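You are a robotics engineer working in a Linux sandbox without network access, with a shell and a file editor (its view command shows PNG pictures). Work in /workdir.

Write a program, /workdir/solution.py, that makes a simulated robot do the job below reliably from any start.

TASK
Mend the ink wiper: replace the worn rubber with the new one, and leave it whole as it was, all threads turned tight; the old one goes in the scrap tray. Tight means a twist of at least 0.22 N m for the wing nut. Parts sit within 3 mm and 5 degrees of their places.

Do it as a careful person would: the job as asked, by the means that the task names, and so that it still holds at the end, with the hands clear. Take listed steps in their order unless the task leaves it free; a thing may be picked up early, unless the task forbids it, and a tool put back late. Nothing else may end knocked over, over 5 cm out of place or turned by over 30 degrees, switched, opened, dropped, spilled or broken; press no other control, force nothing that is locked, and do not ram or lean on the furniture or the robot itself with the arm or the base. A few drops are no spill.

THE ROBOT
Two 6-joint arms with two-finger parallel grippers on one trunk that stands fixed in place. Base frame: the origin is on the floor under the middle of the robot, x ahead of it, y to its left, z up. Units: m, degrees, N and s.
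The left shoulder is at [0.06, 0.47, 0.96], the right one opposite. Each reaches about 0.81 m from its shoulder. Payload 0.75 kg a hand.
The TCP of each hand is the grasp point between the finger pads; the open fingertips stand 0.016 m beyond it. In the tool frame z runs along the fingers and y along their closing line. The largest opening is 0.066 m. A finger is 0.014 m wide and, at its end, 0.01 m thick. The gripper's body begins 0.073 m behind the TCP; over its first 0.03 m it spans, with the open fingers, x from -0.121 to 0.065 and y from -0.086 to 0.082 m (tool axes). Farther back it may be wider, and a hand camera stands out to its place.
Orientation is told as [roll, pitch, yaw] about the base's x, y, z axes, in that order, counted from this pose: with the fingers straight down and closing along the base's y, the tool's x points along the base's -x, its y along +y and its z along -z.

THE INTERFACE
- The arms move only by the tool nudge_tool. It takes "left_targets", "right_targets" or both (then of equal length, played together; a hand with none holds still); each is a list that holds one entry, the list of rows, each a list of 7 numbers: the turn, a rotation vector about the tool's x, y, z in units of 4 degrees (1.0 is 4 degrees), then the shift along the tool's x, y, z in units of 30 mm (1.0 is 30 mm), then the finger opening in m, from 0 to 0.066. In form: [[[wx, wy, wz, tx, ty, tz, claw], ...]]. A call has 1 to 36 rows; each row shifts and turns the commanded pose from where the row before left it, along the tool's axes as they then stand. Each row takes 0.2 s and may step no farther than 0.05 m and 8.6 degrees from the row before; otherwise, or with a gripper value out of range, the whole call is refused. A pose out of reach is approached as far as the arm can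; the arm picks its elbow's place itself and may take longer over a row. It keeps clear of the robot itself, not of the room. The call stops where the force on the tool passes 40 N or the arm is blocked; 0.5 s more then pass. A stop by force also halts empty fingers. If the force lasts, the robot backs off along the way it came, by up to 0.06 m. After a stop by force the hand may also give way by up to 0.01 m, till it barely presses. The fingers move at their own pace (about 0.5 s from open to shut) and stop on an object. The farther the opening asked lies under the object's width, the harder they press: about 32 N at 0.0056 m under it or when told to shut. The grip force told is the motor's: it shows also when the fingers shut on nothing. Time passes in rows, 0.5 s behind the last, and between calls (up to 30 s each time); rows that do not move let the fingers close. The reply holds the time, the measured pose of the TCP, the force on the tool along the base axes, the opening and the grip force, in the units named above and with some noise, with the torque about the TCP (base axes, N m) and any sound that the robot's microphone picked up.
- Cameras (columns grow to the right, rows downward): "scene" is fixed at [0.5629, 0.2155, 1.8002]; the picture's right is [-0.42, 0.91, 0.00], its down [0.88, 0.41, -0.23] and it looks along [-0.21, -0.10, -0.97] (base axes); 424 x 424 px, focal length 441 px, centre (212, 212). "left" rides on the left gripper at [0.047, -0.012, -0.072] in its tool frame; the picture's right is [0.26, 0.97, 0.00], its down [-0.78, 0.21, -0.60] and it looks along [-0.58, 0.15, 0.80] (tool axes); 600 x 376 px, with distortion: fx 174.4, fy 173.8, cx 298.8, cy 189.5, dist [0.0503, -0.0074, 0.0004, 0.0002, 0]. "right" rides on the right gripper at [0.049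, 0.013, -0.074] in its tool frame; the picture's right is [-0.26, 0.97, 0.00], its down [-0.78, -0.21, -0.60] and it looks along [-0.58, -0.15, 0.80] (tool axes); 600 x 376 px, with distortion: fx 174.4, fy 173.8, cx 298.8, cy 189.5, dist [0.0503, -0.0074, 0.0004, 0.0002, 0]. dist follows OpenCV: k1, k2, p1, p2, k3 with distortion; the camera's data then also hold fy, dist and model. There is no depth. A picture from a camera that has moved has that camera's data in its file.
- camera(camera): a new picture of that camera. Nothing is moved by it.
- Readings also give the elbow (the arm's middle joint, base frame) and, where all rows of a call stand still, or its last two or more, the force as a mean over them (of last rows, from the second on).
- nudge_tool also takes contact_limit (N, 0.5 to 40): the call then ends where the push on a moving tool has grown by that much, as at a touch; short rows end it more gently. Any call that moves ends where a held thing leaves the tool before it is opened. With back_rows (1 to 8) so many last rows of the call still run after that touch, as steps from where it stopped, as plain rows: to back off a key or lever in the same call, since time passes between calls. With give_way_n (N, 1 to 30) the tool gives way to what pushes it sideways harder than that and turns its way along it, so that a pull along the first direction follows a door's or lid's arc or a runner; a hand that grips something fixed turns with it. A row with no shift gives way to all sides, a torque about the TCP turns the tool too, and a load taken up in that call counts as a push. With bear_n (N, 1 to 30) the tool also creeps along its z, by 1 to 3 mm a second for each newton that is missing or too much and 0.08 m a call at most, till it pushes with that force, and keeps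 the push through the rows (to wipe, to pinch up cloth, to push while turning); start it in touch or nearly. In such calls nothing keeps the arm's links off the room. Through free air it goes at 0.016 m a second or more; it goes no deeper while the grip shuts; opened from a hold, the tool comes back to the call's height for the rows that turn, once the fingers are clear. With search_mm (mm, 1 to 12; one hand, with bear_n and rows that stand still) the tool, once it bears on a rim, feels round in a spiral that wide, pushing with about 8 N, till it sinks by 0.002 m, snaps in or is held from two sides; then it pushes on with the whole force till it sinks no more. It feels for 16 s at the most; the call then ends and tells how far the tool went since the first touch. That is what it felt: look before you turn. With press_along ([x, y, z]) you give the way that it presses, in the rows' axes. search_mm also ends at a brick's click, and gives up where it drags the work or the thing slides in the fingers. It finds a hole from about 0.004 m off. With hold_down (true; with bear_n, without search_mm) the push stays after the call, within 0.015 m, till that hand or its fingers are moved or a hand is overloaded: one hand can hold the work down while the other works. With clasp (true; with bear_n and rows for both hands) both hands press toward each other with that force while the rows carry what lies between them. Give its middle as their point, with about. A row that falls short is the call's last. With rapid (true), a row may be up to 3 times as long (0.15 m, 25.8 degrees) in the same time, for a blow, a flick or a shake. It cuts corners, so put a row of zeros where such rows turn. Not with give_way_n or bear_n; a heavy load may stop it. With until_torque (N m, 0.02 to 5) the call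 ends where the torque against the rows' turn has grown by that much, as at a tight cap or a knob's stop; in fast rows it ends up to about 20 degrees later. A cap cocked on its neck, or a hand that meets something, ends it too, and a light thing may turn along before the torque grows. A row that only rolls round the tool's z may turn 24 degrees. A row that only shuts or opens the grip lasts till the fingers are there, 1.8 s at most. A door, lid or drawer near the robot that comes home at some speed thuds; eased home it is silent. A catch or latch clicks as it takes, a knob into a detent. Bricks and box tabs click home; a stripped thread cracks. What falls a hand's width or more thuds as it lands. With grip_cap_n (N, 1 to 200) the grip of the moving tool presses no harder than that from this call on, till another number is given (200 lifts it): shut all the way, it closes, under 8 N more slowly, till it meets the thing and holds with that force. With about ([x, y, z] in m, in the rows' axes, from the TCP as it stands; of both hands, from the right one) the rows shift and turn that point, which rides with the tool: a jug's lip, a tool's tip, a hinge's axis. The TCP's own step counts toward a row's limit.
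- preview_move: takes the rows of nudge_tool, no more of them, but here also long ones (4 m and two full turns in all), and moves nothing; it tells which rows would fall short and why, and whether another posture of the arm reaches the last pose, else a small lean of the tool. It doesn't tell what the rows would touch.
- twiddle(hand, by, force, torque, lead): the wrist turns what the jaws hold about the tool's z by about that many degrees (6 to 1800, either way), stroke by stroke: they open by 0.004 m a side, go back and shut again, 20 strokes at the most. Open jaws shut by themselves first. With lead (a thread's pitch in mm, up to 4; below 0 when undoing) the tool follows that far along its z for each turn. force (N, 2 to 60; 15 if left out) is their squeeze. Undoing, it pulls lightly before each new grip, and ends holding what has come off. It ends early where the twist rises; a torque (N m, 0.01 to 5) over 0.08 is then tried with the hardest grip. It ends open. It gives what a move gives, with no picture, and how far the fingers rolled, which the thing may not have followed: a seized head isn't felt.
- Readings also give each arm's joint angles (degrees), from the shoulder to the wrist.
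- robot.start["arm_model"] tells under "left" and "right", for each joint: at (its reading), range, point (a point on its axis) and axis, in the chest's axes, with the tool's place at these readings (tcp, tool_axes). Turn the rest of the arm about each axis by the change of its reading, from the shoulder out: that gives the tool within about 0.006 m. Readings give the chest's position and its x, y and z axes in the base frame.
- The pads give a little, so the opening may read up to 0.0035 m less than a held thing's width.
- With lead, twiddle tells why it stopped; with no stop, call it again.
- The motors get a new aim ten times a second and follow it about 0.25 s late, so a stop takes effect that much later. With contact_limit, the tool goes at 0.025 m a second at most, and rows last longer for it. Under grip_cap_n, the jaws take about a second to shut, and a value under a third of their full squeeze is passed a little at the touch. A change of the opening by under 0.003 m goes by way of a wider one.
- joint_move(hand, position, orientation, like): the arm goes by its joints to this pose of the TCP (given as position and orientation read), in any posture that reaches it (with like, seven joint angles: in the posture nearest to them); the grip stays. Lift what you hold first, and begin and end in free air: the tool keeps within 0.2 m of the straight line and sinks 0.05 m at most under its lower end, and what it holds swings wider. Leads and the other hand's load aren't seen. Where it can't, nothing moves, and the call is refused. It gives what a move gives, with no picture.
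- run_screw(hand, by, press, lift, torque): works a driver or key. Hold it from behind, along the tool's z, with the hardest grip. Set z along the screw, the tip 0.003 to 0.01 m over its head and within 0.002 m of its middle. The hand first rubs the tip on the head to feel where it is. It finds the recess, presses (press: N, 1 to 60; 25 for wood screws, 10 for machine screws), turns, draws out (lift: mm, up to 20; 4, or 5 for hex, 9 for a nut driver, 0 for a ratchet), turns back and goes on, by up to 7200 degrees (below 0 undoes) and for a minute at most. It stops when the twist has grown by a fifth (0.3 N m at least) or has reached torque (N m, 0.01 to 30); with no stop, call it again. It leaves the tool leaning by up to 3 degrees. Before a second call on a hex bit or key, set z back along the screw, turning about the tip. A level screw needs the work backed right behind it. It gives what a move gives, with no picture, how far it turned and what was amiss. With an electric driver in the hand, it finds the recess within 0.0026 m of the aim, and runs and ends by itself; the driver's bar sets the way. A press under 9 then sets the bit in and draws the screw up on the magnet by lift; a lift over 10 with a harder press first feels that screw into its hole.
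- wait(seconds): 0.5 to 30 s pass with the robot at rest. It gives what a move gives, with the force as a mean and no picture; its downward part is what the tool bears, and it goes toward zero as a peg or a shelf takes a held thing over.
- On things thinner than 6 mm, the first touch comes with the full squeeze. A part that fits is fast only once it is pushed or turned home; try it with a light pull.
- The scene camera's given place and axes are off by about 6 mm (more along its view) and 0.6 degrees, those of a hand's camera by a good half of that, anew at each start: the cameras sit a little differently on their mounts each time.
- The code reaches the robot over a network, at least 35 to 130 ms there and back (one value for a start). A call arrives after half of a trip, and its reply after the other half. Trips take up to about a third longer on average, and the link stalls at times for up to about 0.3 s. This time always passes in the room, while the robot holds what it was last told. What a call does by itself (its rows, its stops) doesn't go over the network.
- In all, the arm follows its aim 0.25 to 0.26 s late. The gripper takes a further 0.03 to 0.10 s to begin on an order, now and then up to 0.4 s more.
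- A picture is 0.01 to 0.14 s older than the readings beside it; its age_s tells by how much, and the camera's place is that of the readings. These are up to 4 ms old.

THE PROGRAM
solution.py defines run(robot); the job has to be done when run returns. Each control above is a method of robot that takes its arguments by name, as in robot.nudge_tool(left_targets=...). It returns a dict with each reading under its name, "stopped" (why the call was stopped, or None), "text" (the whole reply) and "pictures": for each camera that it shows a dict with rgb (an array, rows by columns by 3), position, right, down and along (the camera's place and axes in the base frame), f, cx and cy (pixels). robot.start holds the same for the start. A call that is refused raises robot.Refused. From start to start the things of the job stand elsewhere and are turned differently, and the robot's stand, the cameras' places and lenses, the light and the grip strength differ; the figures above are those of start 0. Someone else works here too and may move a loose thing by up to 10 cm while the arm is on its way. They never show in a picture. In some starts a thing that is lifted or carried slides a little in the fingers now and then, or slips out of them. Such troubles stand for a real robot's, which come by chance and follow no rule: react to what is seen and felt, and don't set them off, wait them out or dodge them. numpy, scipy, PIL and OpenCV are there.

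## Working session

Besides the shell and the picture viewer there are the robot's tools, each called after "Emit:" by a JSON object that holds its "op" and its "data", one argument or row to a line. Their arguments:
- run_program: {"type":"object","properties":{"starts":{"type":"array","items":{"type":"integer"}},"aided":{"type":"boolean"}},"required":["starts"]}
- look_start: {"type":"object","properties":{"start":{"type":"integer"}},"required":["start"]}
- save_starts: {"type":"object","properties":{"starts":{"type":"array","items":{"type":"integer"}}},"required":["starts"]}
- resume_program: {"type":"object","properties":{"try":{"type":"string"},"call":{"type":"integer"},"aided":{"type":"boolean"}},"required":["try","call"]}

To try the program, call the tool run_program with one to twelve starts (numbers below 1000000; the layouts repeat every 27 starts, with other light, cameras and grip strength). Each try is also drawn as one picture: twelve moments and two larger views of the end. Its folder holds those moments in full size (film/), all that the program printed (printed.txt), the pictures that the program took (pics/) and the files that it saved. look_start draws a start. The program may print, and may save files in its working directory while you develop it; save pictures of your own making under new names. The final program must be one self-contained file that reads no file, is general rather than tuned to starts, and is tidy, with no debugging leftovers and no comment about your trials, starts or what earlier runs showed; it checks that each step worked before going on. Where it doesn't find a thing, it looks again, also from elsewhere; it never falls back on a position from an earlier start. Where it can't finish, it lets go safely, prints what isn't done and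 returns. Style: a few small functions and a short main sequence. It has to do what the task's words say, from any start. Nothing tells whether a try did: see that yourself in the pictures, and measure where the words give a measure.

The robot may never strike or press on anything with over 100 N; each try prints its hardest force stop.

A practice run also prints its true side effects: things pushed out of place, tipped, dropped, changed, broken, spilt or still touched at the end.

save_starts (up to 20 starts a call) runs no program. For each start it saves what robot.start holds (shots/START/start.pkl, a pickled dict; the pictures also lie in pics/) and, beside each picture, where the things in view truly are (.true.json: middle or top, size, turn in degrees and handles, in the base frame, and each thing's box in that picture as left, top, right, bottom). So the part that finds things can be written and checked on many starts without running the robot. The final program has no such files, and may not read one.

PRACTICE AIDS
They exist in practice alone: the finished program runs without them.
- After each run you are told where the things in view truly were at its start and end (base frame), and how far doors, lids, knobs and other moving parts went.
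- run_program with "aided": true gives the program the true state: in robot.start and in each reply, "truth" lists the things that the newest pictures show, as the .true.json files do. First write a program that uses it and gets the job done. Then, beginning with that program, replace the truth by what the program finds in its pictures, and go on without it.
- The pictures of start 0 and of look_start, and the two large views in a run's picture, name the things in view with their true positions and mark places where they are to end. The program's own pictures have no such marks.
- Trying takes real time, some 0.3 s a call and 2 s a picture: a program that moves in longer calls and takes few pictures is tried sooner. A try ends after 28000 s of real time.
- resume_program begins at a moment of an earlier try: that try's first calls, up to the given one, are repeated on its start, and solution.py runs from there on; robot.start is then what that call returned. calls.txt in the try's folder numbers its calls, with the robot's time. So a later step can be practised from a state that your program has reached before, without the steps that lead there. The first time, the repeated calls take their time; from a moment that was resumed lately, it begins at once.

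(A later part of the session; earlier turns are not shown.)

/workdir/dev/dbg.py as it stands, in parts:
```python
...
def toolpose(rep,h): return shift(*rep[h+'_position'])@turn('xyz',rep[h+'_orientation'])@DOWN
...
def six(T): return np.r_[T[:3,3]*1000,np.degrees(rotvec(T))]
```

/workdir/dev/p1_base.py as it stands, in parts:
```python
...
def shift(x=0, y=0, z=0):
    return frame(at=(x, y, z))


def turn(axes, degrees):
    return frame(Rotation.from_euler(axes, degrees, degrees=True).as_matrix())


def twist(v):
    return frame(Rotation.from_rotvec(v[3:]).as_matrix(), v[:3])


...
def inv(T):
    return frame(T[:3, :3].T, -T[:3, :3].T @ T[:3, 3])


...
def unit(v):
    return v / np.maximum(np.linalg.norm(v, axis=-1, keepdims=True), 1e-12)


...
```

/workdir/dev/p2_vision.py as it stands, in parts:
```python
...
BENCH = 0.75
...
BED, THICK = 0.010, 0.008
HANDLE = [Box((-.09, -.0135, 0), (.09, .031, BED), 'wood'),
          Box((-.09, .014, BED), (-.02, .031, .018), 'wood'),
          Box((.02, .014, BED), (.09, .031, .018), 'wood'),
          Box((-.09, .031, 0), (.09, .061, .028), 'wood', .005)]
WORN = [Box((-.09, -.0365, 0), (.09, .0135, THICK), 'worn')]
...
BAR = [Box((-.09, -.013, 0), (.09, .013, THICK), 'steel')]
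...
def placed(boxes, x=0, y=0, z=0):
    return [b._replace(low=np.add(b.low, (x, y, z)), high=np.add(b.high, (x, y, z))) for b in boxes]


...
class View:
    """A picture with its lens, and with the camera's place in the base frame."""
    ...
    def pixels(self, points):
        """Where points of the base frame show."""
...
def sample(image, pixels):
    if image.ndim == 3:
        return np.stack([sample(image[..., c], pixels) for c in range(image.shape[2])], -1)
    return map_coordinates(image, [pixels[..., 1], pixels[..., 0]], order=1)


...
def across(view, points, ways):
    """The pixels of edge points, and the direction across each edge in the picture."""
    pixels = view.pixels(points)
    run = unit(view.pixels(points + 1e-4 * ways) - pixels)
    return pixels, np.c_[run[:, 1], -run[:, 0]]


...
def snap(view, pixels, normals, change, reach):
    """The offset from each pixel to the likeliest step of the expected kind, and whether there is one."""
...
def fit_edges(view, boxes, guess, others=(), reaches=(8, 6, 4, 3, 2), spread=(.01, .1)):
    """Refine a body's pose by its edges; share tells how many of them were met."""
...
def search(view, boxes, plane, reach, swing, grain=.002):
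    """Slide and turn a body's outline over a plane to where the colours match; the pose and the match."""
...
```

```bash
cd /workdir/dev; cat > an9.py <<'EOF'
exec(open('dbg.py').read())
from scipy.optimize import least_squares
boxes=HANDLE+placed(WORN,z=BED)+placed(BAR,z=BED+THICK)
out={}
for s in (1,3,4,14,16):
    b,log=pickle.load(open(f'../runs/007_start{s}/log.pkl','rb')); W=shift(*b['centre'][:2],BENCH)@turn('z',b['yaw'])
    for h,rep,pic in log:
        v=View(pic)
        v.clear=1-cv2.dilate(cv2.morphologyEx(((v.rgb.max(2)<62)&(np.ptp(v.rgb,axis=2)<22)).astype(np.uint8),cv2.MORPH_OPEN,np.ones((5,5))),np.ones((3,3))).astype(np.float32)
        p,m=search(v,boxes,W,.04,8); f=fit_edges(v,boxes,p,reaches=(8,8,6,4,3,2,2))
        out.setdefault((s,h),[]).append((pic,toolpose(rep,h),rep[h+'_width'],inv(v.pose)@f.pose,f.share,f.doubt))
        if s in(1,3): print(s,h,f'{m:.2f} {f.share:.2f}',six(inv(W)@f.pose),(f.doubt*1000).max().round(1))
pickle.dump(out,open('cal.pkl','wb'))
for (s,h),L in out.items():
    L=[l for l in L if l[4]>.65]
    M0=inv(L[0][1])@View(L[0][0]).pose; W0=L[0][1]@M0@L[0][3]
    def res(x):
        M=twist(x[:6])@M0; W=W0@twist(x[6:]); return np.concatenate([six(inv(W)@l[1]@M@l[3])*[1,1,1,1.,1.,1.] for l in L]+[x[2:3]*100,x[3:6]*100])
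    r=least_squares(res,np.zeros(12),loss='soft_l1'); M=twist(r.x[:6])@M0
    b,log=pickle.load(open(f'../runs/007_start{s}/log.pkl','rb')); W=shift(*b['centre'][:2],BENCH)@turn('z',b['yaw'])
    print(s,h,len(L),'M',M[:3,3]*1000,np.degrees(r.x[3:6]),'W',six(inv(W)@W0@twist(r.x[6:])),'rms',r.fun[:-4].reshape(-1,6).std(0))
EOF
python3 an9.py
```

```text
1 left 0.68 0.84 [ 2.93 -2.95 -3.23  2.32 -1.93 -2.15] 7.8
1 left 0.67 0.93 [ 4.71 -6.16 -2.67  2.03 -1.63 -2.13] 4.9
1 left 0.56 0.86 [ 8.11 -5.81 -2.56  1.64 -2.54 -2.11] 6.6
1 left 0.55 0.88 [ 3.04 -3.11 -3.18  2.28 -1.79 -2.13] 8.1
1 left 0.71 0.78 [ 3.62  0.47 -2.7   2.79 -1.91 -2.29] 7.2
1 left 0.60 0.68 [ 7.65  1.99 -2.72  2.78 -2.35 -2.24] 8.0
1 left 0.67 0.74 [10.53  0.34 -2.35  2.34 -2.65 -2.11] 8.5
1 right 0.66 0.87 [ 2.17  6.38  3.36  1.68 -2.28  0.91] 5.8
1 right 0.57 0.78 [ 0.82  5.11  3.91  1.43 -2.53  0.97] 6.0
1 right 0.66 0.74 [ 0.65  4.53  3.06  0.49 -2.3   0.93] 7.5
1 right 0.58 0.83 [ 2.78  6.33  3.67  1.88 -2.23  0.93] 7.3
1 right 0.54 0.86 [ 1.55  7.4   3.87  1.67 -2.07  1.  ] 10.4
1 right 0.57 0.93 [ 0.19  7.5   3.5   1.35 -2.14  0.99] 6.7
1 right 0.66 0.91 [-0.3   6.82  3.44  1.13 -2.14  0.85] 6.7
3 left 0.57 0.96 [ 4.39 -3.54 -6.42 -4.68 -2.32  3.23] 7.1
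3 left 0.59 0.95 [-0.08 -5.13 -6.23 -4.74 -2.93  3.17] 5.7
3 left 0.49 0.90 [-1.53 -9.28 -6.62 -4.56 -3.41  3.27] 8.2
3 left 0.63 0.95 [ 4.11 -3.9  -6.86 -4.91 -2.4   3.22] 6.5
3 left 0.60 0.96 [ 7.83 -6.41 -6.57 -4.37 -2.09  3.25] 6.6
3 left 0.61 0.87 [  7.32 -11.76  -6.51  -3.37  -2.22   3.27] 10.6
3 left 0.67 0.73 [  3.92 -13.69  -6.38  -3.61  -2.34   3.15] 7.3
3 right 0.71 0.97 [-9.4  -3.37  0.1  -2.52  3.56 -1.67] 6.3
3 right 0.59 0.91 [-5.4  -3.49  0.66 -2.66  3.34 -1.79] 7.4
3 right 0.57 0.87 [-2.48 -6.7   0.27 -2.79  3.14 -1.9 ] 6.6
3 right 0.64 0.98 [-8.98 -3.17  0.03 -2.54  3.53 -1.71] 7.5
3 right 0.56 0.98 [-11.86  -6.92   0.64  -2.86   3.45  -1.81] 9.1
3 right 0.53 0.94 [-10.03 -11.67   0.64  -2.97   3.18  -1.76] 8.5
3 right 0.73 0.76 [ -6.06 -12.11   0.33  -2.4    3.06  -1.65] 9.3
1 left 7 M [ 45.87 -13.5  -73.77] [ 0.34 -0.23 -0.03] W [ 6.33 -1.8  -2.31  2.19 -2.19 -2.14] rms [0.24 0.34 0.16 0.14 0.17 0.05]
1 right 7 M [ 48.89  14.06 -75.19] [0.12 0.26 0.03] W [ 0.66  6.33  3.83  1.25 -2.22  0.89] rms [0.37 0.16 0.28 0.31 0.1  0.05]
3 left 7 M [ 53.55 -13.16 -71.56] [ 0.07 -0.45  0.02] W [ 4.02 -8.89 -6.01 -4.22 -2.57  3.18] rms [0.2  0.15 0.14 0.25 0.2  0.06]
3 right 7 M [ 52.05  10.38 -74.63] [ 0.08  0.   -0.01] W [-6.82 -7.66  0.43 -2.67  3.29 -1.75] rms [0.21 0.18 0.21 0.18 0.12 0.09]
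4 left 7 M [ 51.44 -16.21 -73.2 ] [-0.51 -0.02  0.01] W [ -5.56   2.15 -10.52  -0.19   0.99   1.21] rms [0.16 0.15 0.14 0.14 0.34 0.04]
4 right 7 M [ 40.08  13.52 -74.27] [ 0.19  0.5  -0.  ] W [ 6.18  0.2   0.75 -0.57 -1.92  1.46] rms [0.24 0.34 0.33 0.56 0.69 0.08]
14 left 7 M [ 45.94  -8.81 -73.18] [-0.11  0.34 -0.01] W [-2.13  4.99  3.52  2.05  3.19 -0.75] rms [0.33 0.47 0.27 0.8  0.59 0.06]
14 right 7 M [ 49.26  11.65 -74.78] [0.28 0.08 0.  ] W [-0.85  1.45 -6.99  0.11  0.2  -4.79] rms [0.09 0.13 0.22 0.23 0.28 0.11]
16 left 6 M [ 39.72  -7.81 -73.37] [-0.44  0.06 -0.02] W [ 1.09  4.24  3.99  2.58 -0.36 -3.64] rms [0.2  0.17 0.12 0.21 0.14 0.06]
16 right 7 M [ 53.25  12.42 -75.12] [-0.22  0.12 -0.01] W [-13.65   4.14   8.93   1.88   3.66   0.86] rms [0.36 0.22 0.28 0.11 0.16 0.06]
```

```bash
cd /workdir/dev; cat > an10.py <<'EOF'
exec(open('dbg.py').read())
from scipy.optimize import least_squares
CAL=pickle.load(open('cal.pkl','rb'))
names='x0 x1 z bx c0y c1x c1y y0 yb ws'.split()
p=np.array([-2,8,16,-11,.4,14.7,6.8,0,0,0.])/1000
def samples(p,w):
    x0,x1,z,bx,c0y,c1x,c1y,y0,yb,ws=p; P=[];D=[];O=[]
    w=w*(1+ws/.066)
    for s in (-1,1):
        y=w/2
        for a,b,o,n,t0 in [((x0+.0012,y+y0,z),(x1-.0012,y+y0,z),(0,0,1),8,0),((x0,y+y0,z),(bx,y+yb,-.04),(-1,0,0),24,.04),((x1,y+c0y,z),(c1x,y+c1y,-.010),(1,0,0),14,.08)]:
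            a=np.array(a)*[1,s,1];b=np.array(b)*[1,s,1]
            P.append(a+(b-a)*np.linspace(t0,1,n)[:,None]);D.append(np.tile(unit(b-a),(n,1)));O.append(np.tile(o,(n,1)))
    return np.vstack(P),np.vstack(D),np.vstack(O)
def measure(v,M,p,w,reach):
    v.pose=M; P,D,O=samples(p,w); uv,n=across(v,P,D); n*=np.sign(((v.pixels(P+1e-4*O)-uv)*n).sum(1))[:,None]
    off,met=snap(v,uv,n,np.tile([70.,70,70],(len(P),1)),reach)
    q=uv+n*off[:,None]; met&=sample(v.rgb,q-2.5*n).max(1)<120
    if w<.03: met&=np.tile(np.r_[np.ones(8),np.zeros(24),np.ones(14)],2)>0 
    return q,n,met
cams=[]
for (s,h),L in CAL.items():
    M=inv(L[0][1])@View(L[0][0]).pose; good=[l for l in L if l[4]>.65]
    cams.append(dict(n=(s,h),M0=M,x=np.zeros(6),V=[(View(l[0]),l[2]) for l in L],G=good,W=good[0][1]@M@good[0][3]))
def cres(c,p,x,u,obs):
    M=c['M0']@twist(x); out=[]
    for (v,w),(q,n,met) in zip(c['V'],obs):
        v.pose=M; out.append(((v.pixels(samples(p,w)[0])-q)*n).sum(1)*met)
    W=c['W']@twist(u)
    return np.concatenate(out),np.concatenate([six(inv(W)@l[1]@M@l[3])/.3*2 for l in c['G']]+[x/[.004,.004,.006,.006,.006,.006]*2])
for it,reach in enumerate((12,10,8,6,4,3,2,2,2)):
    N=len(p); H=np.eye(N+12*len(cams))*1e-3; g=np.zeros(len(H)); H[:N,:N]+=np.eye(N)*(1e12 if it<3 else 1e4); al=[]
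    for k,c in enumerate(cams):
        obs=[measure(v,c['M0']@twist(c['x']),p,w,reach) for v,w in c['V']]
        z=np.r_[p,c['x'],np.zeros(6)]; f=lambda z:np.concatenate(cres(c,z[:N],z[N:N+6],z[N+6:],obs)); r=f(z); ne=len(cres(c,p,c['x'],np.zeros(6),obs)[0])
        J=np.stack([(f(z+d)-r)/1e-7 for d in 1e-7*np.eye(len(z))],1); w=np.ones(len(r)); w[:ne]=4/(1+(r[:ne]/(reach/4))**2)**2; w[ne:-6]=1/(1+(r[ne:-6]/4)**2)
        idx=np.r_[np.arange(N),N+12*k+np.arange(12)]; H[np.ix_(idx,idx)]+=J.T@(J*w[:,None]); g[idx]+=J.T@(w*r); al.append(r[:ne]); c['r']=r[ne:-6].reshape(-1,6)*.15
    d=-np.linalg.solve(H,g); p=p+d[:N]
    for k,c in enumerate(cams): c['x']=c['x']+d[N+12*k:N+12*k+6]; c['W']=c['W']@twist(d[N+12*k+6:N+12*k+12])
    e=np.concatenate(al); print(dict(zip(names,np.round(p*1000,2).tolist())),np.median(abs(e[e!=0])).round(3))
for c,a in zip(cams,al): print(c['n'],(c['M0']@twist(c['x']))[:3,3]*1000,np.degrees(c['x'][3:]),np.median(abs(a[a!=0])).round(2),np.sqrt((c['r']**2).mean(0)))
pickle.dump([(c['n'],c['M0']@twist(c['x'])) for c in cams],open('mounts.pkl','wb'))
EOF
time python3 an10.py
```

```text
{'x0': -2.0, 'x1': 8.0, 'z': 16.0, 'bx': -11.0, 'c0y': 0.4, 'c1x': 14.7, 'c1y': 6.8, 'y0': 0.0, 'yb': 0.0, 'ws': 0.0} 4.123
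{'x0': -2.0, 'x1': 8.0, 'z': 16.0, 'bx': -11.0, 'c0y': 0.4, 'c1x': 14.7, 'c1y': 6.8, 'y0': 0.0, 'yb': 0.0, 'ws': 0.0} 1.712
{'x0': -2.0, 'x1': 8.0, 'z': 16.0, 'bx': -11.0, 'c0y': 0.4, 'c1x': 14.7, 'c1y': 6.8, 'y0': 0.0, 'yb': 0.0, 'ws': 0.0} 0.997
{'x0': -2.25, 'x1': 7.78, 'z': 18.34, 'bx': -17.6, 'c0y': 0.86, 'c1x': 14.18, 'c1y': 10.93, 'y0': -0.19, 'yb': 2.75, 'ws': 1.24} 0.642
{'x0': -2.31, 'x1': 7.61, 'z': 18.34, 'bx': -20.82, 'c0y': 1.45, 'c1x': 13.51, 'c1y': 13.23, 'y0': -0.15, 'yb': 4.41, 'ws': 1.41} 0.363
{'x0': -2.28, 'x1': 7.56, 'z': 18.32, 'bx': -22.18, 'c0y': 1.84, 'c1x': 13.37, 'c1y': 13.97, 'y0': -0.11, 'yb': 5.17, 'ws': 1.37} 0.229
{'x0': -2.23, 'x1': 7.61, 'z': 18.21, 'bx': -22.49, 'c0y': 1.96, 'c1x': 13.4, 'c1y': 14.05, 'y0': -0.07, 'yb': 5.4, 'ws': 1.27} 0.16
{'x0': -2.19, 'x1': 7.66, 'z': 18.17, 'bx': -22.64, 'c0y': 1.99, 'c1x': 13.43, 'c1y': 14.11, 'y0': -0.06, 'yb': 5.51, 'ws': 1.21} 0.139
{'x0': -2.15, 'x1': 7.71, 'z': 18.14, 'bx': -22.71, 'c0y': 2.0, 'c1x': 13.45, 'c1y': 14.15, 'y0': -0.06, 'yb': 5.56, 'ws': 1.18} 0.139
(1, 'left') [ 46.34 -12.92 -74.67] [-0.21 -0.53 -0.15] 0.12 [0.24 0.36 0.13 0.07 0.16 0.05]
(1, 'right') [ 48.63  14.21 -69.18] [ 0.28 -0.29  0.04] 0.13 [0.37 0.19 0.29 0.27 0.14 0.05]
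(3, 'left') [ 53.6  -13.22 -80.27] [-0.43 -0.2   0.  ] 0.09 [0.2  0.14 0.15 0.26 0.19 0.06]
(3, 'right') [ 52.08  10.1  -76.14] [-0.02  0.06 -0.21] 0.14 [0.21 0.19 0.21 0.18 0.13 0.09]
(4, 'left') [ 50.97 -17.04 -80.71] [-0.09  0.59  0.39] 0.13 [0.22 0.15 0.18 0.21 0.25 0.05]
(4, 'right') [ 41.09  13.73 -70.78] [ 0.14 -0.29 -0.06] 0.67 [0.27 0.33 0.33 0.84 0.78 0.08]
(14, 'left') [ 46.86  -9.14 -66.33] [ 0.    0.28 -0.08] 0.12 [0.36 0.45 0.26 1.03 0.64 0.06]
(14, 'right') [ 48.92  11.82 -80.61] [ 0.08 -0.27 -0.26] 0.1 [0.09 0.14 0.19 0.22 0.28 0.11]
(16, 'left') [ 44.85 -12.44 -72.46] [-0.18  0.47  0.47] 0.91 [4.19 6.28 0.14 0.07 0.12 0.05]
(16, 'right') [ 53.22  12.25 -71.15] [0.2  0.22 0.06] 0.16 [0.36 0.23 0.28 0.12 0.14 0.06]
real	0m12.793s
user	0m12.328s
sys	0m0.648s
```

```bash
cd /workdir; ls; ls dev; wc -l dev/*.py; cat dev/p1_base.py
```

```text
dev
pics
runs
shots
solution.py
start0
a.png
an1.py
an10.py
an2.py
an3.py
an4.py
an5.py
an6.py
an7.py
an8.py
an9.py
b.png
cal.pkl
crop.py
dbg.py
e1.py
e2.py
e3.py
e4.py
e5.py
f0.png
f2.png
f3.png
f5.png
fing.pkl
fing.py
kin.py
lib0.py
m0.png
m1.png
m2.png
mont.py
mounts.pkl
p1_base.py
p2_vision.py
vis0.py
w10.pkl
w10b.pkl
   13 dev/an1.py
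   42 dev/an10.py
   13 dev/an2.py
   10 dev/an3.py
   14 dev/an4.py
    8 dev/an5.py
   15 dev/an6.py
   38 dev/an7.py
   14 dev/an8.py
   21 dev/an9.py
   11 dev/crop.py
   24 dev/dbg.py
   29 dev/e1.py
   33 dev/e2.py
   27 dev/e3.py
   21 dev/e4.py
   17 dev/e5.py
   78 dev/fing.py
   26 dev/kin.py
   17 dev/lib0.py
   11 dev/mont.py
   64 dev/p1_base.py
  230 dev/p2_vision.py
   36 dev/vis0.py
  812 total
"""Mend the ink wiper: nuts off, bar off, worn rubber to the tray, new rubber on, bar on, nuts tight."""
from collections import namedtuple

import cv2
import numpy as np
from scipy.ndimage import map_coordinates
from scipy.spatial.transform import Rotation

# ---------------------------------------------------------------- frames


def frame(rot=np.eye(3), at=(0, 0, 0)):
    T = np.eye(4)
    T[:3, :3], T[:3, 3] = rot, at
    return T


def shift(x=0, y=0, z=0):
    return frame(at=(x, y, z))


def turn(axes, degrees):
    return frame(Rotation.from_euler(axes, degrees, degrees=True).as_matrix())


def twist(v):
    return frame(Rotation.from_rotvec(v[3:]).as_matrix(), v[:3])


def rotvec(T):
    return Rotation.from_matrix(T[:3, :3]).as_rotvec()


def inv(T):
    return frame(T[:3, :3].T, -T[:3, :3].T @ T[:3, 3])


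def apply(T, points):
    return np.asarray(points) @ T[:3, :3].T + T[:3, 3]


def unit(v):
    return v / np.maximum(np.linalg.norm(v, axis=-1, keepdims=True), 1e-12)


def heading(T):
    return np.degrees(np.arctan2(T[1, 0], T[0, 0]))


def gap(A, B):
    return np.linalg.norm(A[:3, 3] - B[:3, 3])


def angle(A, B):
    return np.degrees(np.linalg.norm(rotvec(inv(A) @ B)))


DOWN = frame(np.diag([-1.0, 1.0, -1.0]))


class Trouble(Exception):
    """A step could not be done."""
```

```bash
cd /workdir; cat dev/p2_vision.py
```

```text
# ---------------------------------------------------------------- the parts, as boxes
# Each has x along its length, y toward the handle's grip, and its origin underneath, between the studs.

Box = namedtuple('Box', 'low high stuff radius', defaults=(0.0,))
BENCH = 0.75
STUD = 0.055
BED, THICK = 0.010, 0.008
HANDLE = [Box((-.09, -.0135, 0), (.09, .031, BED), 'wood'),
          Box((-.09, .014, BED), (-.02, .031, .018), 'wood'),
          Box((.02, .014, BED), (.09, .031, .018), 'wood'),
          Box((-.09, .031, 0), (.09, .061, .028), 'wood', .005)]
WORN = [Box((-.09, -.0365, 0), (.09, .0135, THICK), 'worn')]
NEW = [Box((-.09, -.0365, 0), (.09, .0135, THICK), 'new')]
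BAR = [Box((-.09, -.013, 0), (.09, .013, THICK), 'steel')]
# Rough colour of the top and of the sides.
COLOURS = {'bench': [(115, 112, 108)] * 2, 'wood': [(220, 155, 100), (120, 80, 45)],
           'worn': [(245, 150, 55), (140, 70, 20)], 'new': [(80, 165, 105), (40, 95, 58)],
           'steel': [(235, 230, 228), (115, 100, 90)], 'hidden': [(np.nan,) * 3] * 2}


def placed(boxes, x=0, y=0, z=0):
    return [b._replace(low=np.add(b.low, (x, y, z)), high=np.add(b.high, (x, y, z))) for b in boxes]


# ---------------------------------------------------------------- pictures


class View:
    """A picture with its lens, and with the camera's place in the base frame."""

    def __init__(self, picture):
        self.rgb = picture['rgb'].astype(np.float32)
        self.focal = np.array([picture['f'], picture.get('fy', picture['f'])])
        self.centre = np.array([picture['cx'], picture['cy']])
        self.dist = np.array(picture.get('dist', np.zeros(5)), float)
        axes = np.array([picture['right'], picture['down'], picture['along']]).T
        self.pose = frame(Rotation.from_matrix(axes).as_matrix(), picture['position'])
        self.clear = np.ones(self.rgb.shape[:2], np.float32)

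    def pixels(self, points):
        """Where points of the base frame show."""
        p = apply(inv(self.pose), points)
        x, y = (p[..., i] / np.maximum(p[..., 2], 1e-3) for i in (0, 1))
        k1, k2, p1, p2, k3 = self.dist
        r = np.minimum(x * x + y * y, 6)
        g = 1 + r * (k1 + r * (k2 + r * k3))
        bent = [x * g + 2 * p1 * x * y + p2 * (r + 2 * x * x), y * g + p1 * (r + 2 * y * y) + 2 * p2 * x * y]
        return np.stack(bent, -1) * self.focal + self.centre

    def rays(self, pixels):
        lens = np.array([[self.focal[0], 0, self.centre[0]], [0, self.focal[1], self.centre[1]], [0, 0, 1]])
        flat = cv2.undistortPointsIter(np.asarray(pixels, float).reshape(-1, 1, 2), lens, self.dist,
                                       None, None, (cv2.TERM_CRITERIA_COUNT, 12, 0)).reshape(-1, 2)
        return unit(np.c_[flat, np.ones(len(flat))] @ self.pose[:3, :3].T)

    def on_plane(self, pixels, plane):
        """Where these pixels lie on the x-y plane of a frame, in that frame."""
        eye, rays = apply(inv(plane), self.pose[:3, 3]), self.rays(pixels) @ plane[:3, :3]
        return eye - rays * (eye[2] / rays[:, 2:])

    def shows(self, pixels):
        return sample(self.clear, pixels) > .99


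def sample(image, pixels):
    if image.ndim == 3:
        return np.stack([sample(image[..., c], pixels) for c in range(image.shape[2])], -1)
    return map_coordinates(image, [pixels[..., 1], pixels[..., 0]], order=1)


def cast(bodies, eye, rays):
    """The distance at which each ray meets a box of these (boxes, pose) pairs, and the colour there."""
    far = np.full(len(rays), np.inf)
    colour = np.tile(np.array(COLOURS['bench'][0], float), (len(rays), 1))
    for boxes, pose in bodies:
        start, ways = apply(inv(pose), eye), rays @ pose[:3, :3] + 1e-12
        for box in boxes:
            a = (np.add(box.low, .3 * box.radius) - start) / ways
            b = (np.subtract(box.high, .3 * box.radius) - start) / ways
            entry = np.minimum(a, b)
            near = entry.max(1)
            hit = (near > 0) & (near < np.maximum(a, b).min(1)) & (near < far)
            far[hit] = near[hit]
            colour[hit] = np.array(COLOURS[box.stuff], float)[(entry.argmax(1)[hit] != 2).astype(int)]
    return far, colour


def box_edges(box, eye, spacing):
    """Points along the edges of a box that face the eye, each with its edge's direction."""
    corners = np.array([np.add(box.low, box.radius), np.subtract(box.high, box.radius)])
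    faces = np.array([eye < corners[0], eye > corners[1]])
    for axis in range(3):
        i, j = (axis + 1) % 3, (axis + 2) % 3
        along = np.arange(corners[0, axis] + .002, corners[1, axis] - .0015, spacing / (1 if axis == 0 else 2))
        for a, b in ((0, 0), (0, 1), (1, 0), (1, 1)):
            seen = int(faces[a, i]) + int(faces[b, j])
            if seen == 0 or (seen == 2 and box.radius) or not len(along):
                continue
            points, way, out = np.zeros((len(along), 3)), np.eye(3)[axis], np.zeros(3)
            points[:, axis], points[:, i], points[:, j] = along, corners[a, i], corners[b, j]
            out[i], out[j] = 2 * a - 1, 2 * b - 1
            side = unit(np.cross(way, points[0] - eye))
            yield np.c_[points + box.radius * side * np.sign(side @ out), np.tile(way, (len(along), 1))]


def across(view, points, ways):
    """The pixels of edge points, and the direction across each edge in the picture."""
    pixels = view.pixels(points)
    run = unit(view.pixels(points + 1e-4 * ways) - pixels)
    return pixels, np.c_[run[:, 1], -run[:, 0]]


def expected_edges(view, boxes, pose, others):
    """The visible edge points of a body, the change of colour across each, and how far it stands alone."""
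    eye, bodies = view.pose[:3, 3], [(boxes, pose), *others]
    found = np.vstack([e for box in boxes if box.stuff != 'hidden'
                       for e in box_edges(box, apply(inv(pose), eye), .003)])
    points = apply(pose, found[:, :3])
    pixels, normals = across(view, points, found[:, 3:] @ pose[:3, :3].T)
    free = cast(bodies, eye, unit(points - eye))[0] > np.linalg.norm(points - eye, axis=1) - .002
    free &= view.shows(pixels - 3 * normals) & view.shows(pixels + 3 * normals)
    found, pixels, normals = found[free], pixels[free], normals[free]
    if not len(found):
        return found[:, :3], normals, np.zeros((0, 3)), np.zeros(0)
    a, b, c, d = (cast(bodies, eye, view.rays(pixels + k * normals))[1] for k in (-3, -1.2, 1.2, 3))
    keep = np.abs(c - b).sum(1) > 1
    alone = np.where(np.abs(a - b).sum(1) + np.abs(d - c).sum(1) < 1, 1, .4)
    return found[keep, :3], normals[keep], (c - b)[keep], alone[keep]


def snap(view, pixels, normals, change, reach):
    """The offset from each pixel to the likeliest step of the expected kind, and whether there is one."""
    probe = change - .8 * change.mean(1, keepdims=True)
    probe /= (probe * change).sum(1, keepdims=True)
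    steps = np.arange(-reach - 2, reach + 2.01, .5)
    profile = (sample(view.rgb, pixels[:, None] + normals[:, None] * steps[:, None]) * probe[:, None]).sum(2)
    rise, steps = profile[:, 4:] - profile[:, :-4], steps[2:-2]
    peak = (rise[:, 1:-1] >= rise[:, :-2]) & (rise[:, 1:-1] > rise[:, 2:])
    score = np.where(peak, rise[:, 1:-1] * np.exp(-.5 * (steps[1:-1] / reach) ** 2), 0)
    n, k = np.arange(len(pixels)), score.argmax(1) + 1
    a, b, c = rise[n, k - 1], rise[n, k], rise[n, k + 1]
    offset = steps[k] + .25 * (a - c) / np.minimum(a - 2 * b + c, -1e-9)
    return offset, (score.max(1) > .12) & view.shows(pixels + normals * offset[:, None])


def settle(misses, spread, weights, scale, x):
    """Robust least squares for a small twist x, kept near zero by its likely spread."""
    for _ in range(4):
        miss = misses(x)
        slope = np.stack([(misses(x + d) - miss) / 1e-6 for d in 1e-6 * np.eye(len(x))], 1)
        w = weights / (1 + (miss / scale) ** 2) ** 2 / max(scale, 1) ** 2
        normal = slope.T @ (slope * w[:, None]) + np.diag(1 / np.square(spread))
        x = x - np.linalg.solve(normal, slope.T @ (w * miss) + x / np.square(spread))
    return x, misses(x), np.sqrt(np.diag(np.linalg.inv(normal)))


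Fit = namedtuple('Fit', 'pose share count doubt')


def fit_edges(view, boxes, guess, others=(), reaches=(8, 6, 4, 3, 2), spread=(.01, .1)):
    """Refine a body's pose by its edges; share tells how many of them were met."""
    x, spread = np.zeros(6), np.repeat(spread, 3) if len(spread) == 2 else spread
    for reach in reaches:
        points, normals, change, alone = expected_edges(view, boxes, guess @ twist(x), others)
        if len(points) < 12:
            return Fit(guess, 0, 0, np.ones(6))
        pixels = view.pixels(apply(guess @ twist(x), points))
        offset, met = snap(view, pixels, normals, change, reach)
        pixels += normals * offset[:, None]
        x, miss, doubt = settle(lambda v: ((view.pixels(apply(guess @ twist(v), points)) - pixels) * normals).sum(1),
                                spread, met * alone, reach / 2.5, x)
    good = met & (np.abs(miss) < 1)
    return Fit(guess @ twist(x), (good * alone).sum() / alone.sum(), int(good.sum()), doubt)


def plan(view, plane, half, grain):
    """The picture as seen from straight above a plane (rows along its y), and where it is known."""
    x, y = np.meshgrid(*(np.arange(-h, h + grain / 2, grain) for h in np.broadcast_to(half, 2)))
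    points = apply(plane, np.stack([x, y, 0 * x], -1))
    pixels = view.pixels(points)
    ahead = unit(points - view.pose[:3, 3]) @ view.pose[:3, 2] > .4
    return sample(view.rgb, pixels), view.shows(pixels) & ahead


def kinds(rgb, known):
    """Masks of the colours that matter, judged against the grey of the bench."""
    level = rgb.mean(-1)
    dull = known & (np.ptp(rgb, axis=-1) < .3 * level) & (level > 30) & (level < 200)
    grey = np.median(rgb[dull], 0) if dull.sum() > 30 else np.full(3, 110.)
    r, g, b = np.moveaxis(rgb * grey.mean() / grey, -1, 0)
    warm = (r - b > .2 * r + 8) & (g - b > .28 * (r - b)) & (r > .9 * g)
    masks = {'wood': warm, 'worn': warm, 'new': g - np.maximum(r, .9 * b) > .14 * g + 4,
             'red': (r - b > .25 * r + 8) & ~warm & (r > 1.3 * g),
             'steel': (level > min(1.35 * grey.mean(), 225)) & (np.abs(r - b) < .2 * r + 8) & (g < 1.1 * r)}
    return {name: mask & known for name, mask in masks.items()}


def stencil(boxes, degrees, grain):
    """For each stuff, where a turned body shows it from above; 'rim' is a band around the body."""
    n = int(.125 / grain)
    x, y = np.meshgrid(*[np.arange(-n, n + 1) * grain] * 2)
    p = np.stack([x, y], -1) @ turn('z', degrees)[:2, :2]
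    tops, rim = {}, np.zeros(x.shape, bool)
    for box in sorted(boxes, key=lambda b: b.high[2]):
        outside = np.maximum(box.low[:2] - p, p - box.high[:2]).max(-1)
        tops = {stuff: mask & (outside > 0) for stuff, mask in tops.items()}
        tops[box.stuff] = tops.get(box.stuff, False) | (outside <= 0)
        rim |= outside < .01
    return tops, rim & ~np.any(list(tops.values()), 0)


def search(view, boxes, plane, reach, swing, grain=.002):
    """Slide and turn a body's outline over a plane to where the colours match; the pose and the match."""
    boxes = [b for b in boxes if b.stuff != 'hidden']
    height = max(b.high[2] for b in boxes) - .002
    rgb, known = plan(view, plane @ shift(z=height), np.add(reach, int(.125 / grain) * grain), grain)
    masks, best = kinds(rgb, known), (-1, None)
    coloured = np.any([masks[b.stuff] for b in boxes if b.stuff != 'steel'] or [masks['steel']], 0)
    for degrees in np.arange(-swing, swing + 1, 4.0):
        tops, rim = stencil(boxes, degrees, grain)
        layers = [(2. * masks[stuff] - known, top) for stuff, top in tops.items()] + [(-1. * coloured, rim)]
        score = sum(cv2.matchTemplate(a.astype(np.float32), b.astype(np.float32), cv2.TM_CCORR) for a, b in layers)
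        row, column = np.unravel_index(score.argmax(), score.shape)
        x, y = (np.array([column, row]) - (np.array(score.shape[::-1]) - 1) / 2) * grain
        match = score.max() / sum(top.sum() for top in tops.values())
        if match > best[0]:
            best = match, plane @ shift(x, y) @ turn('z', degrees)
    return best[1], best[0]
```

```bash
cd /workdir; cat dev/kin.py dev/lib0.py dev/dbg.py dev/e5.py
```

```text
import numpy as np
from scipy.spatial.transform import Rotation as Rot
from scipy.optimize import least_squares
R0=np.diag([-1.,1,-1])
def rpy(r,p,y): return Rot.from_euler('xyz',[r,p,y],degrees=True).as_matrix()@R0
class Kin:
    def __init__(s,m):
        k=[0,1,3,4,5,6]
        s.at=np.array(m['at'])[k]; s.pt=np.array(m['point'])[k]+[0,0,.96]; s.ax=np.array(m['axis'])[k]; s.ax/=np.linalg.norm(s.ax,axis=1)[:,None]
        s.tcp=np.array(m['tcp'])+[0,0,.96]; s.R=Rot.from_matrix(np.array(m['tool_axes']).T).as_matrix()
    def fk(s,q):
        R=np.eye(3);t=np.zeros(3);A=[];P=[]
        for i in range(6):
            A.append(R@s.ax[i]);P.append(R@s.pt[i]+t)
            r=Rot.from_rotvec(s.ax[i]*np.radians(q[i]-s.at[i])).as_matrix()
            t=t+R@(s.pt[i]-r@s.pt[i]);R=R@r
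        p=R@s.tcp+t
        J=np.array([np.r_[np.cross(a,p-o),a] for a,o in zip(A,P)]).T
        return p,R@s.R,J
    def ik(s,p,R,q):
        q=np.array(q,float)
        for i in range(30):
            a,B,J=s.fk(q); e=np.r_[p-a,Rot.from_matrix(R@B.T).as_rotvec()]
            q+=np.degrees(np.linalg.solve(J.T@J+1e-7*np.eye(6),J.T@e))
            if abs(e).max()<1e-7:break
        return q
import numpy as np, cv2, pickle, time
from scipy.spatial.transform import Rotation as Rot
R0=np.diag([-1.,1,-1])
def rpy(r,p,y): return Rot.from_euler('xyz',[r,p,y],degrees=True).as_matrix()@R0
def pose(rep,h): return np.array(rep[h+'_position']), rpy(*rep[h+'_orientation'])
def rows_between(p,R,q,S,w,step=0.04,turn=8.0):
    rv=Rot.from_matrix(R.T@S).as_rotvec()
    n=max(1,int(np.ceil(np.linalg.norm(q-p)/step)),int(np.ceil(np.degrees(np.linalg.norm(rv))/turn)))
    rows=[];C=R
    for i in range(n):
        rows.append([*map(float,np.degrees(rv/n)/4),*map(float,C.T@(q-p)/n/0.03),float(w)])
        C=C@Rot.from_rotvec(rv/n).as_matrix()
    return rows
def thing(rep,name):
    return [t for t in rep['truth'] if t['name']==name]
def show(rep,h,tag=''):
    print(tag,'t',rep['t'],rep[h+'_position'],rep[h+'_orientation'],'F',rep[h+'_wrist_force'],'T',rep[h+'_torque'],'w',rep[h+'_width'],rep[h+'_gripper_force'],rep['stopped'],list(rep.get('pictures',{})))
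import pickle,sys,glob,json
for f in ('p1_base.py','p2_vision.py'): exec(open('/workdir/dev/'+f).read())
np.set_printoptions(suppress=True,linewidth=200,precision=2)
def toolpose(rep,h): return shift(*rep[h+'_position'])@turn('xyz',rep[h+'_orientation'])@DOWN
def overlay(view,bodies,sc=3,im=None,crop=True,pad=25):
    if im is None: im=cv2.resize(np.clip(view.rgb[:,:,::-1],0,255).astype(np.uint8),None,fx=sc,fy=sc,interpolation=cv2.INTER_CUBIC)
    al=[]
    for k,(boxes,pose) in enumerate(bodies):
        P,n,ch,alone=expected_edges(view,boxes,pose,[b for j,b in enumerate(bodies) if j!=k])
        if not len(P): continue
        uv=view.pixels(apply(pose,P)); off,met=snap(view,uv,n,ch,2); al.append(uv)
        for q,m,o in zip(uv,met,off):
            cv2.circle(im,tuple(np.round(((q+.5)*sc-.5)*16).astype(int)),20,(255,0,0) if m and abs(o)<1 else (0,0,255) if m else (255,0,255),-1,cv2.LINE_AA,4)
    if crop and al:
        al=np.vstack(al); lo=np.maximum(al.min(0)-pad,0)*sc; hi=(al.max(0)+pad)*sc
        im=im[int(lo[1]):int(hi[1]),int(lo[0]):int(hi[0])]
    return im
def sheet(ims,cols,out='/workdir/dev/a.png',size=None):
    if size: ims=[cv2.resize(i,None,fx=min(size/i.shape[0],size/i.shape[1]),fy=min(size/i.shape[0],size/i.shape[1]),interpolation=cv2.INTER_AREA) for i in ims]
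    H=max(i.shape[0] for i in ims);W=max(i.shape[1] for i in ims)
    ims=[cv2.copyMakeBorder(i,0,H-i.shape[0],0,W-i.shape[1],0) for i in ims]
    while len(ims)%cols: ims.append(ims[0]*0)
    cv2.imwrite(out,np.vstack([np.hstack(ims[i:i+cols]) for i in range(0,len(ims),cols)]))
def six(T): return np.r_[T[:3,3]*1000,np.degrees(rotvec(T))]
def run(robot):
    rep=robot.start
    b=thing(rep,'clamp bar')[0]; c=np.array(b['centre'])
    log=[]
    def go(h,q,S,w=0.066):
        nonlocal rep
        p,R=pose(rep,h)
        rows=rows_between(p,R,np.array(q),S,w)+[[0,0,0,0,0,0,w]]*3
        rep=robot.nudge_tool(**{h+'_targets':[rows]})
    go('right',[0.3,-0.35,1.0],rpy(0,0,0))
    for h,s in (('left',1),('right',-1)):
        for y,w in ((0,.066),(50,.045),(100,.025),(0,.012),(-60,.055),(-120,.035),(-170,.066)):
            go(h,c+[-0.01,0.03*s,0.10],rpy(0,0,y*s),w)
            r=robot.camera(camera=h); log.append((h,{k:v for k,v in rep.items() if k!='pictures'},r['pictures'][h]))
        go(h,c+[-0.01,0.03*s,0.12],rpy(0,0,-60*s),w)
        go(h,[0.3,0.35*s,1.0],rpy(0,0,0))
    pickle.dump((b,log),open('log.pkl','wb'))
```

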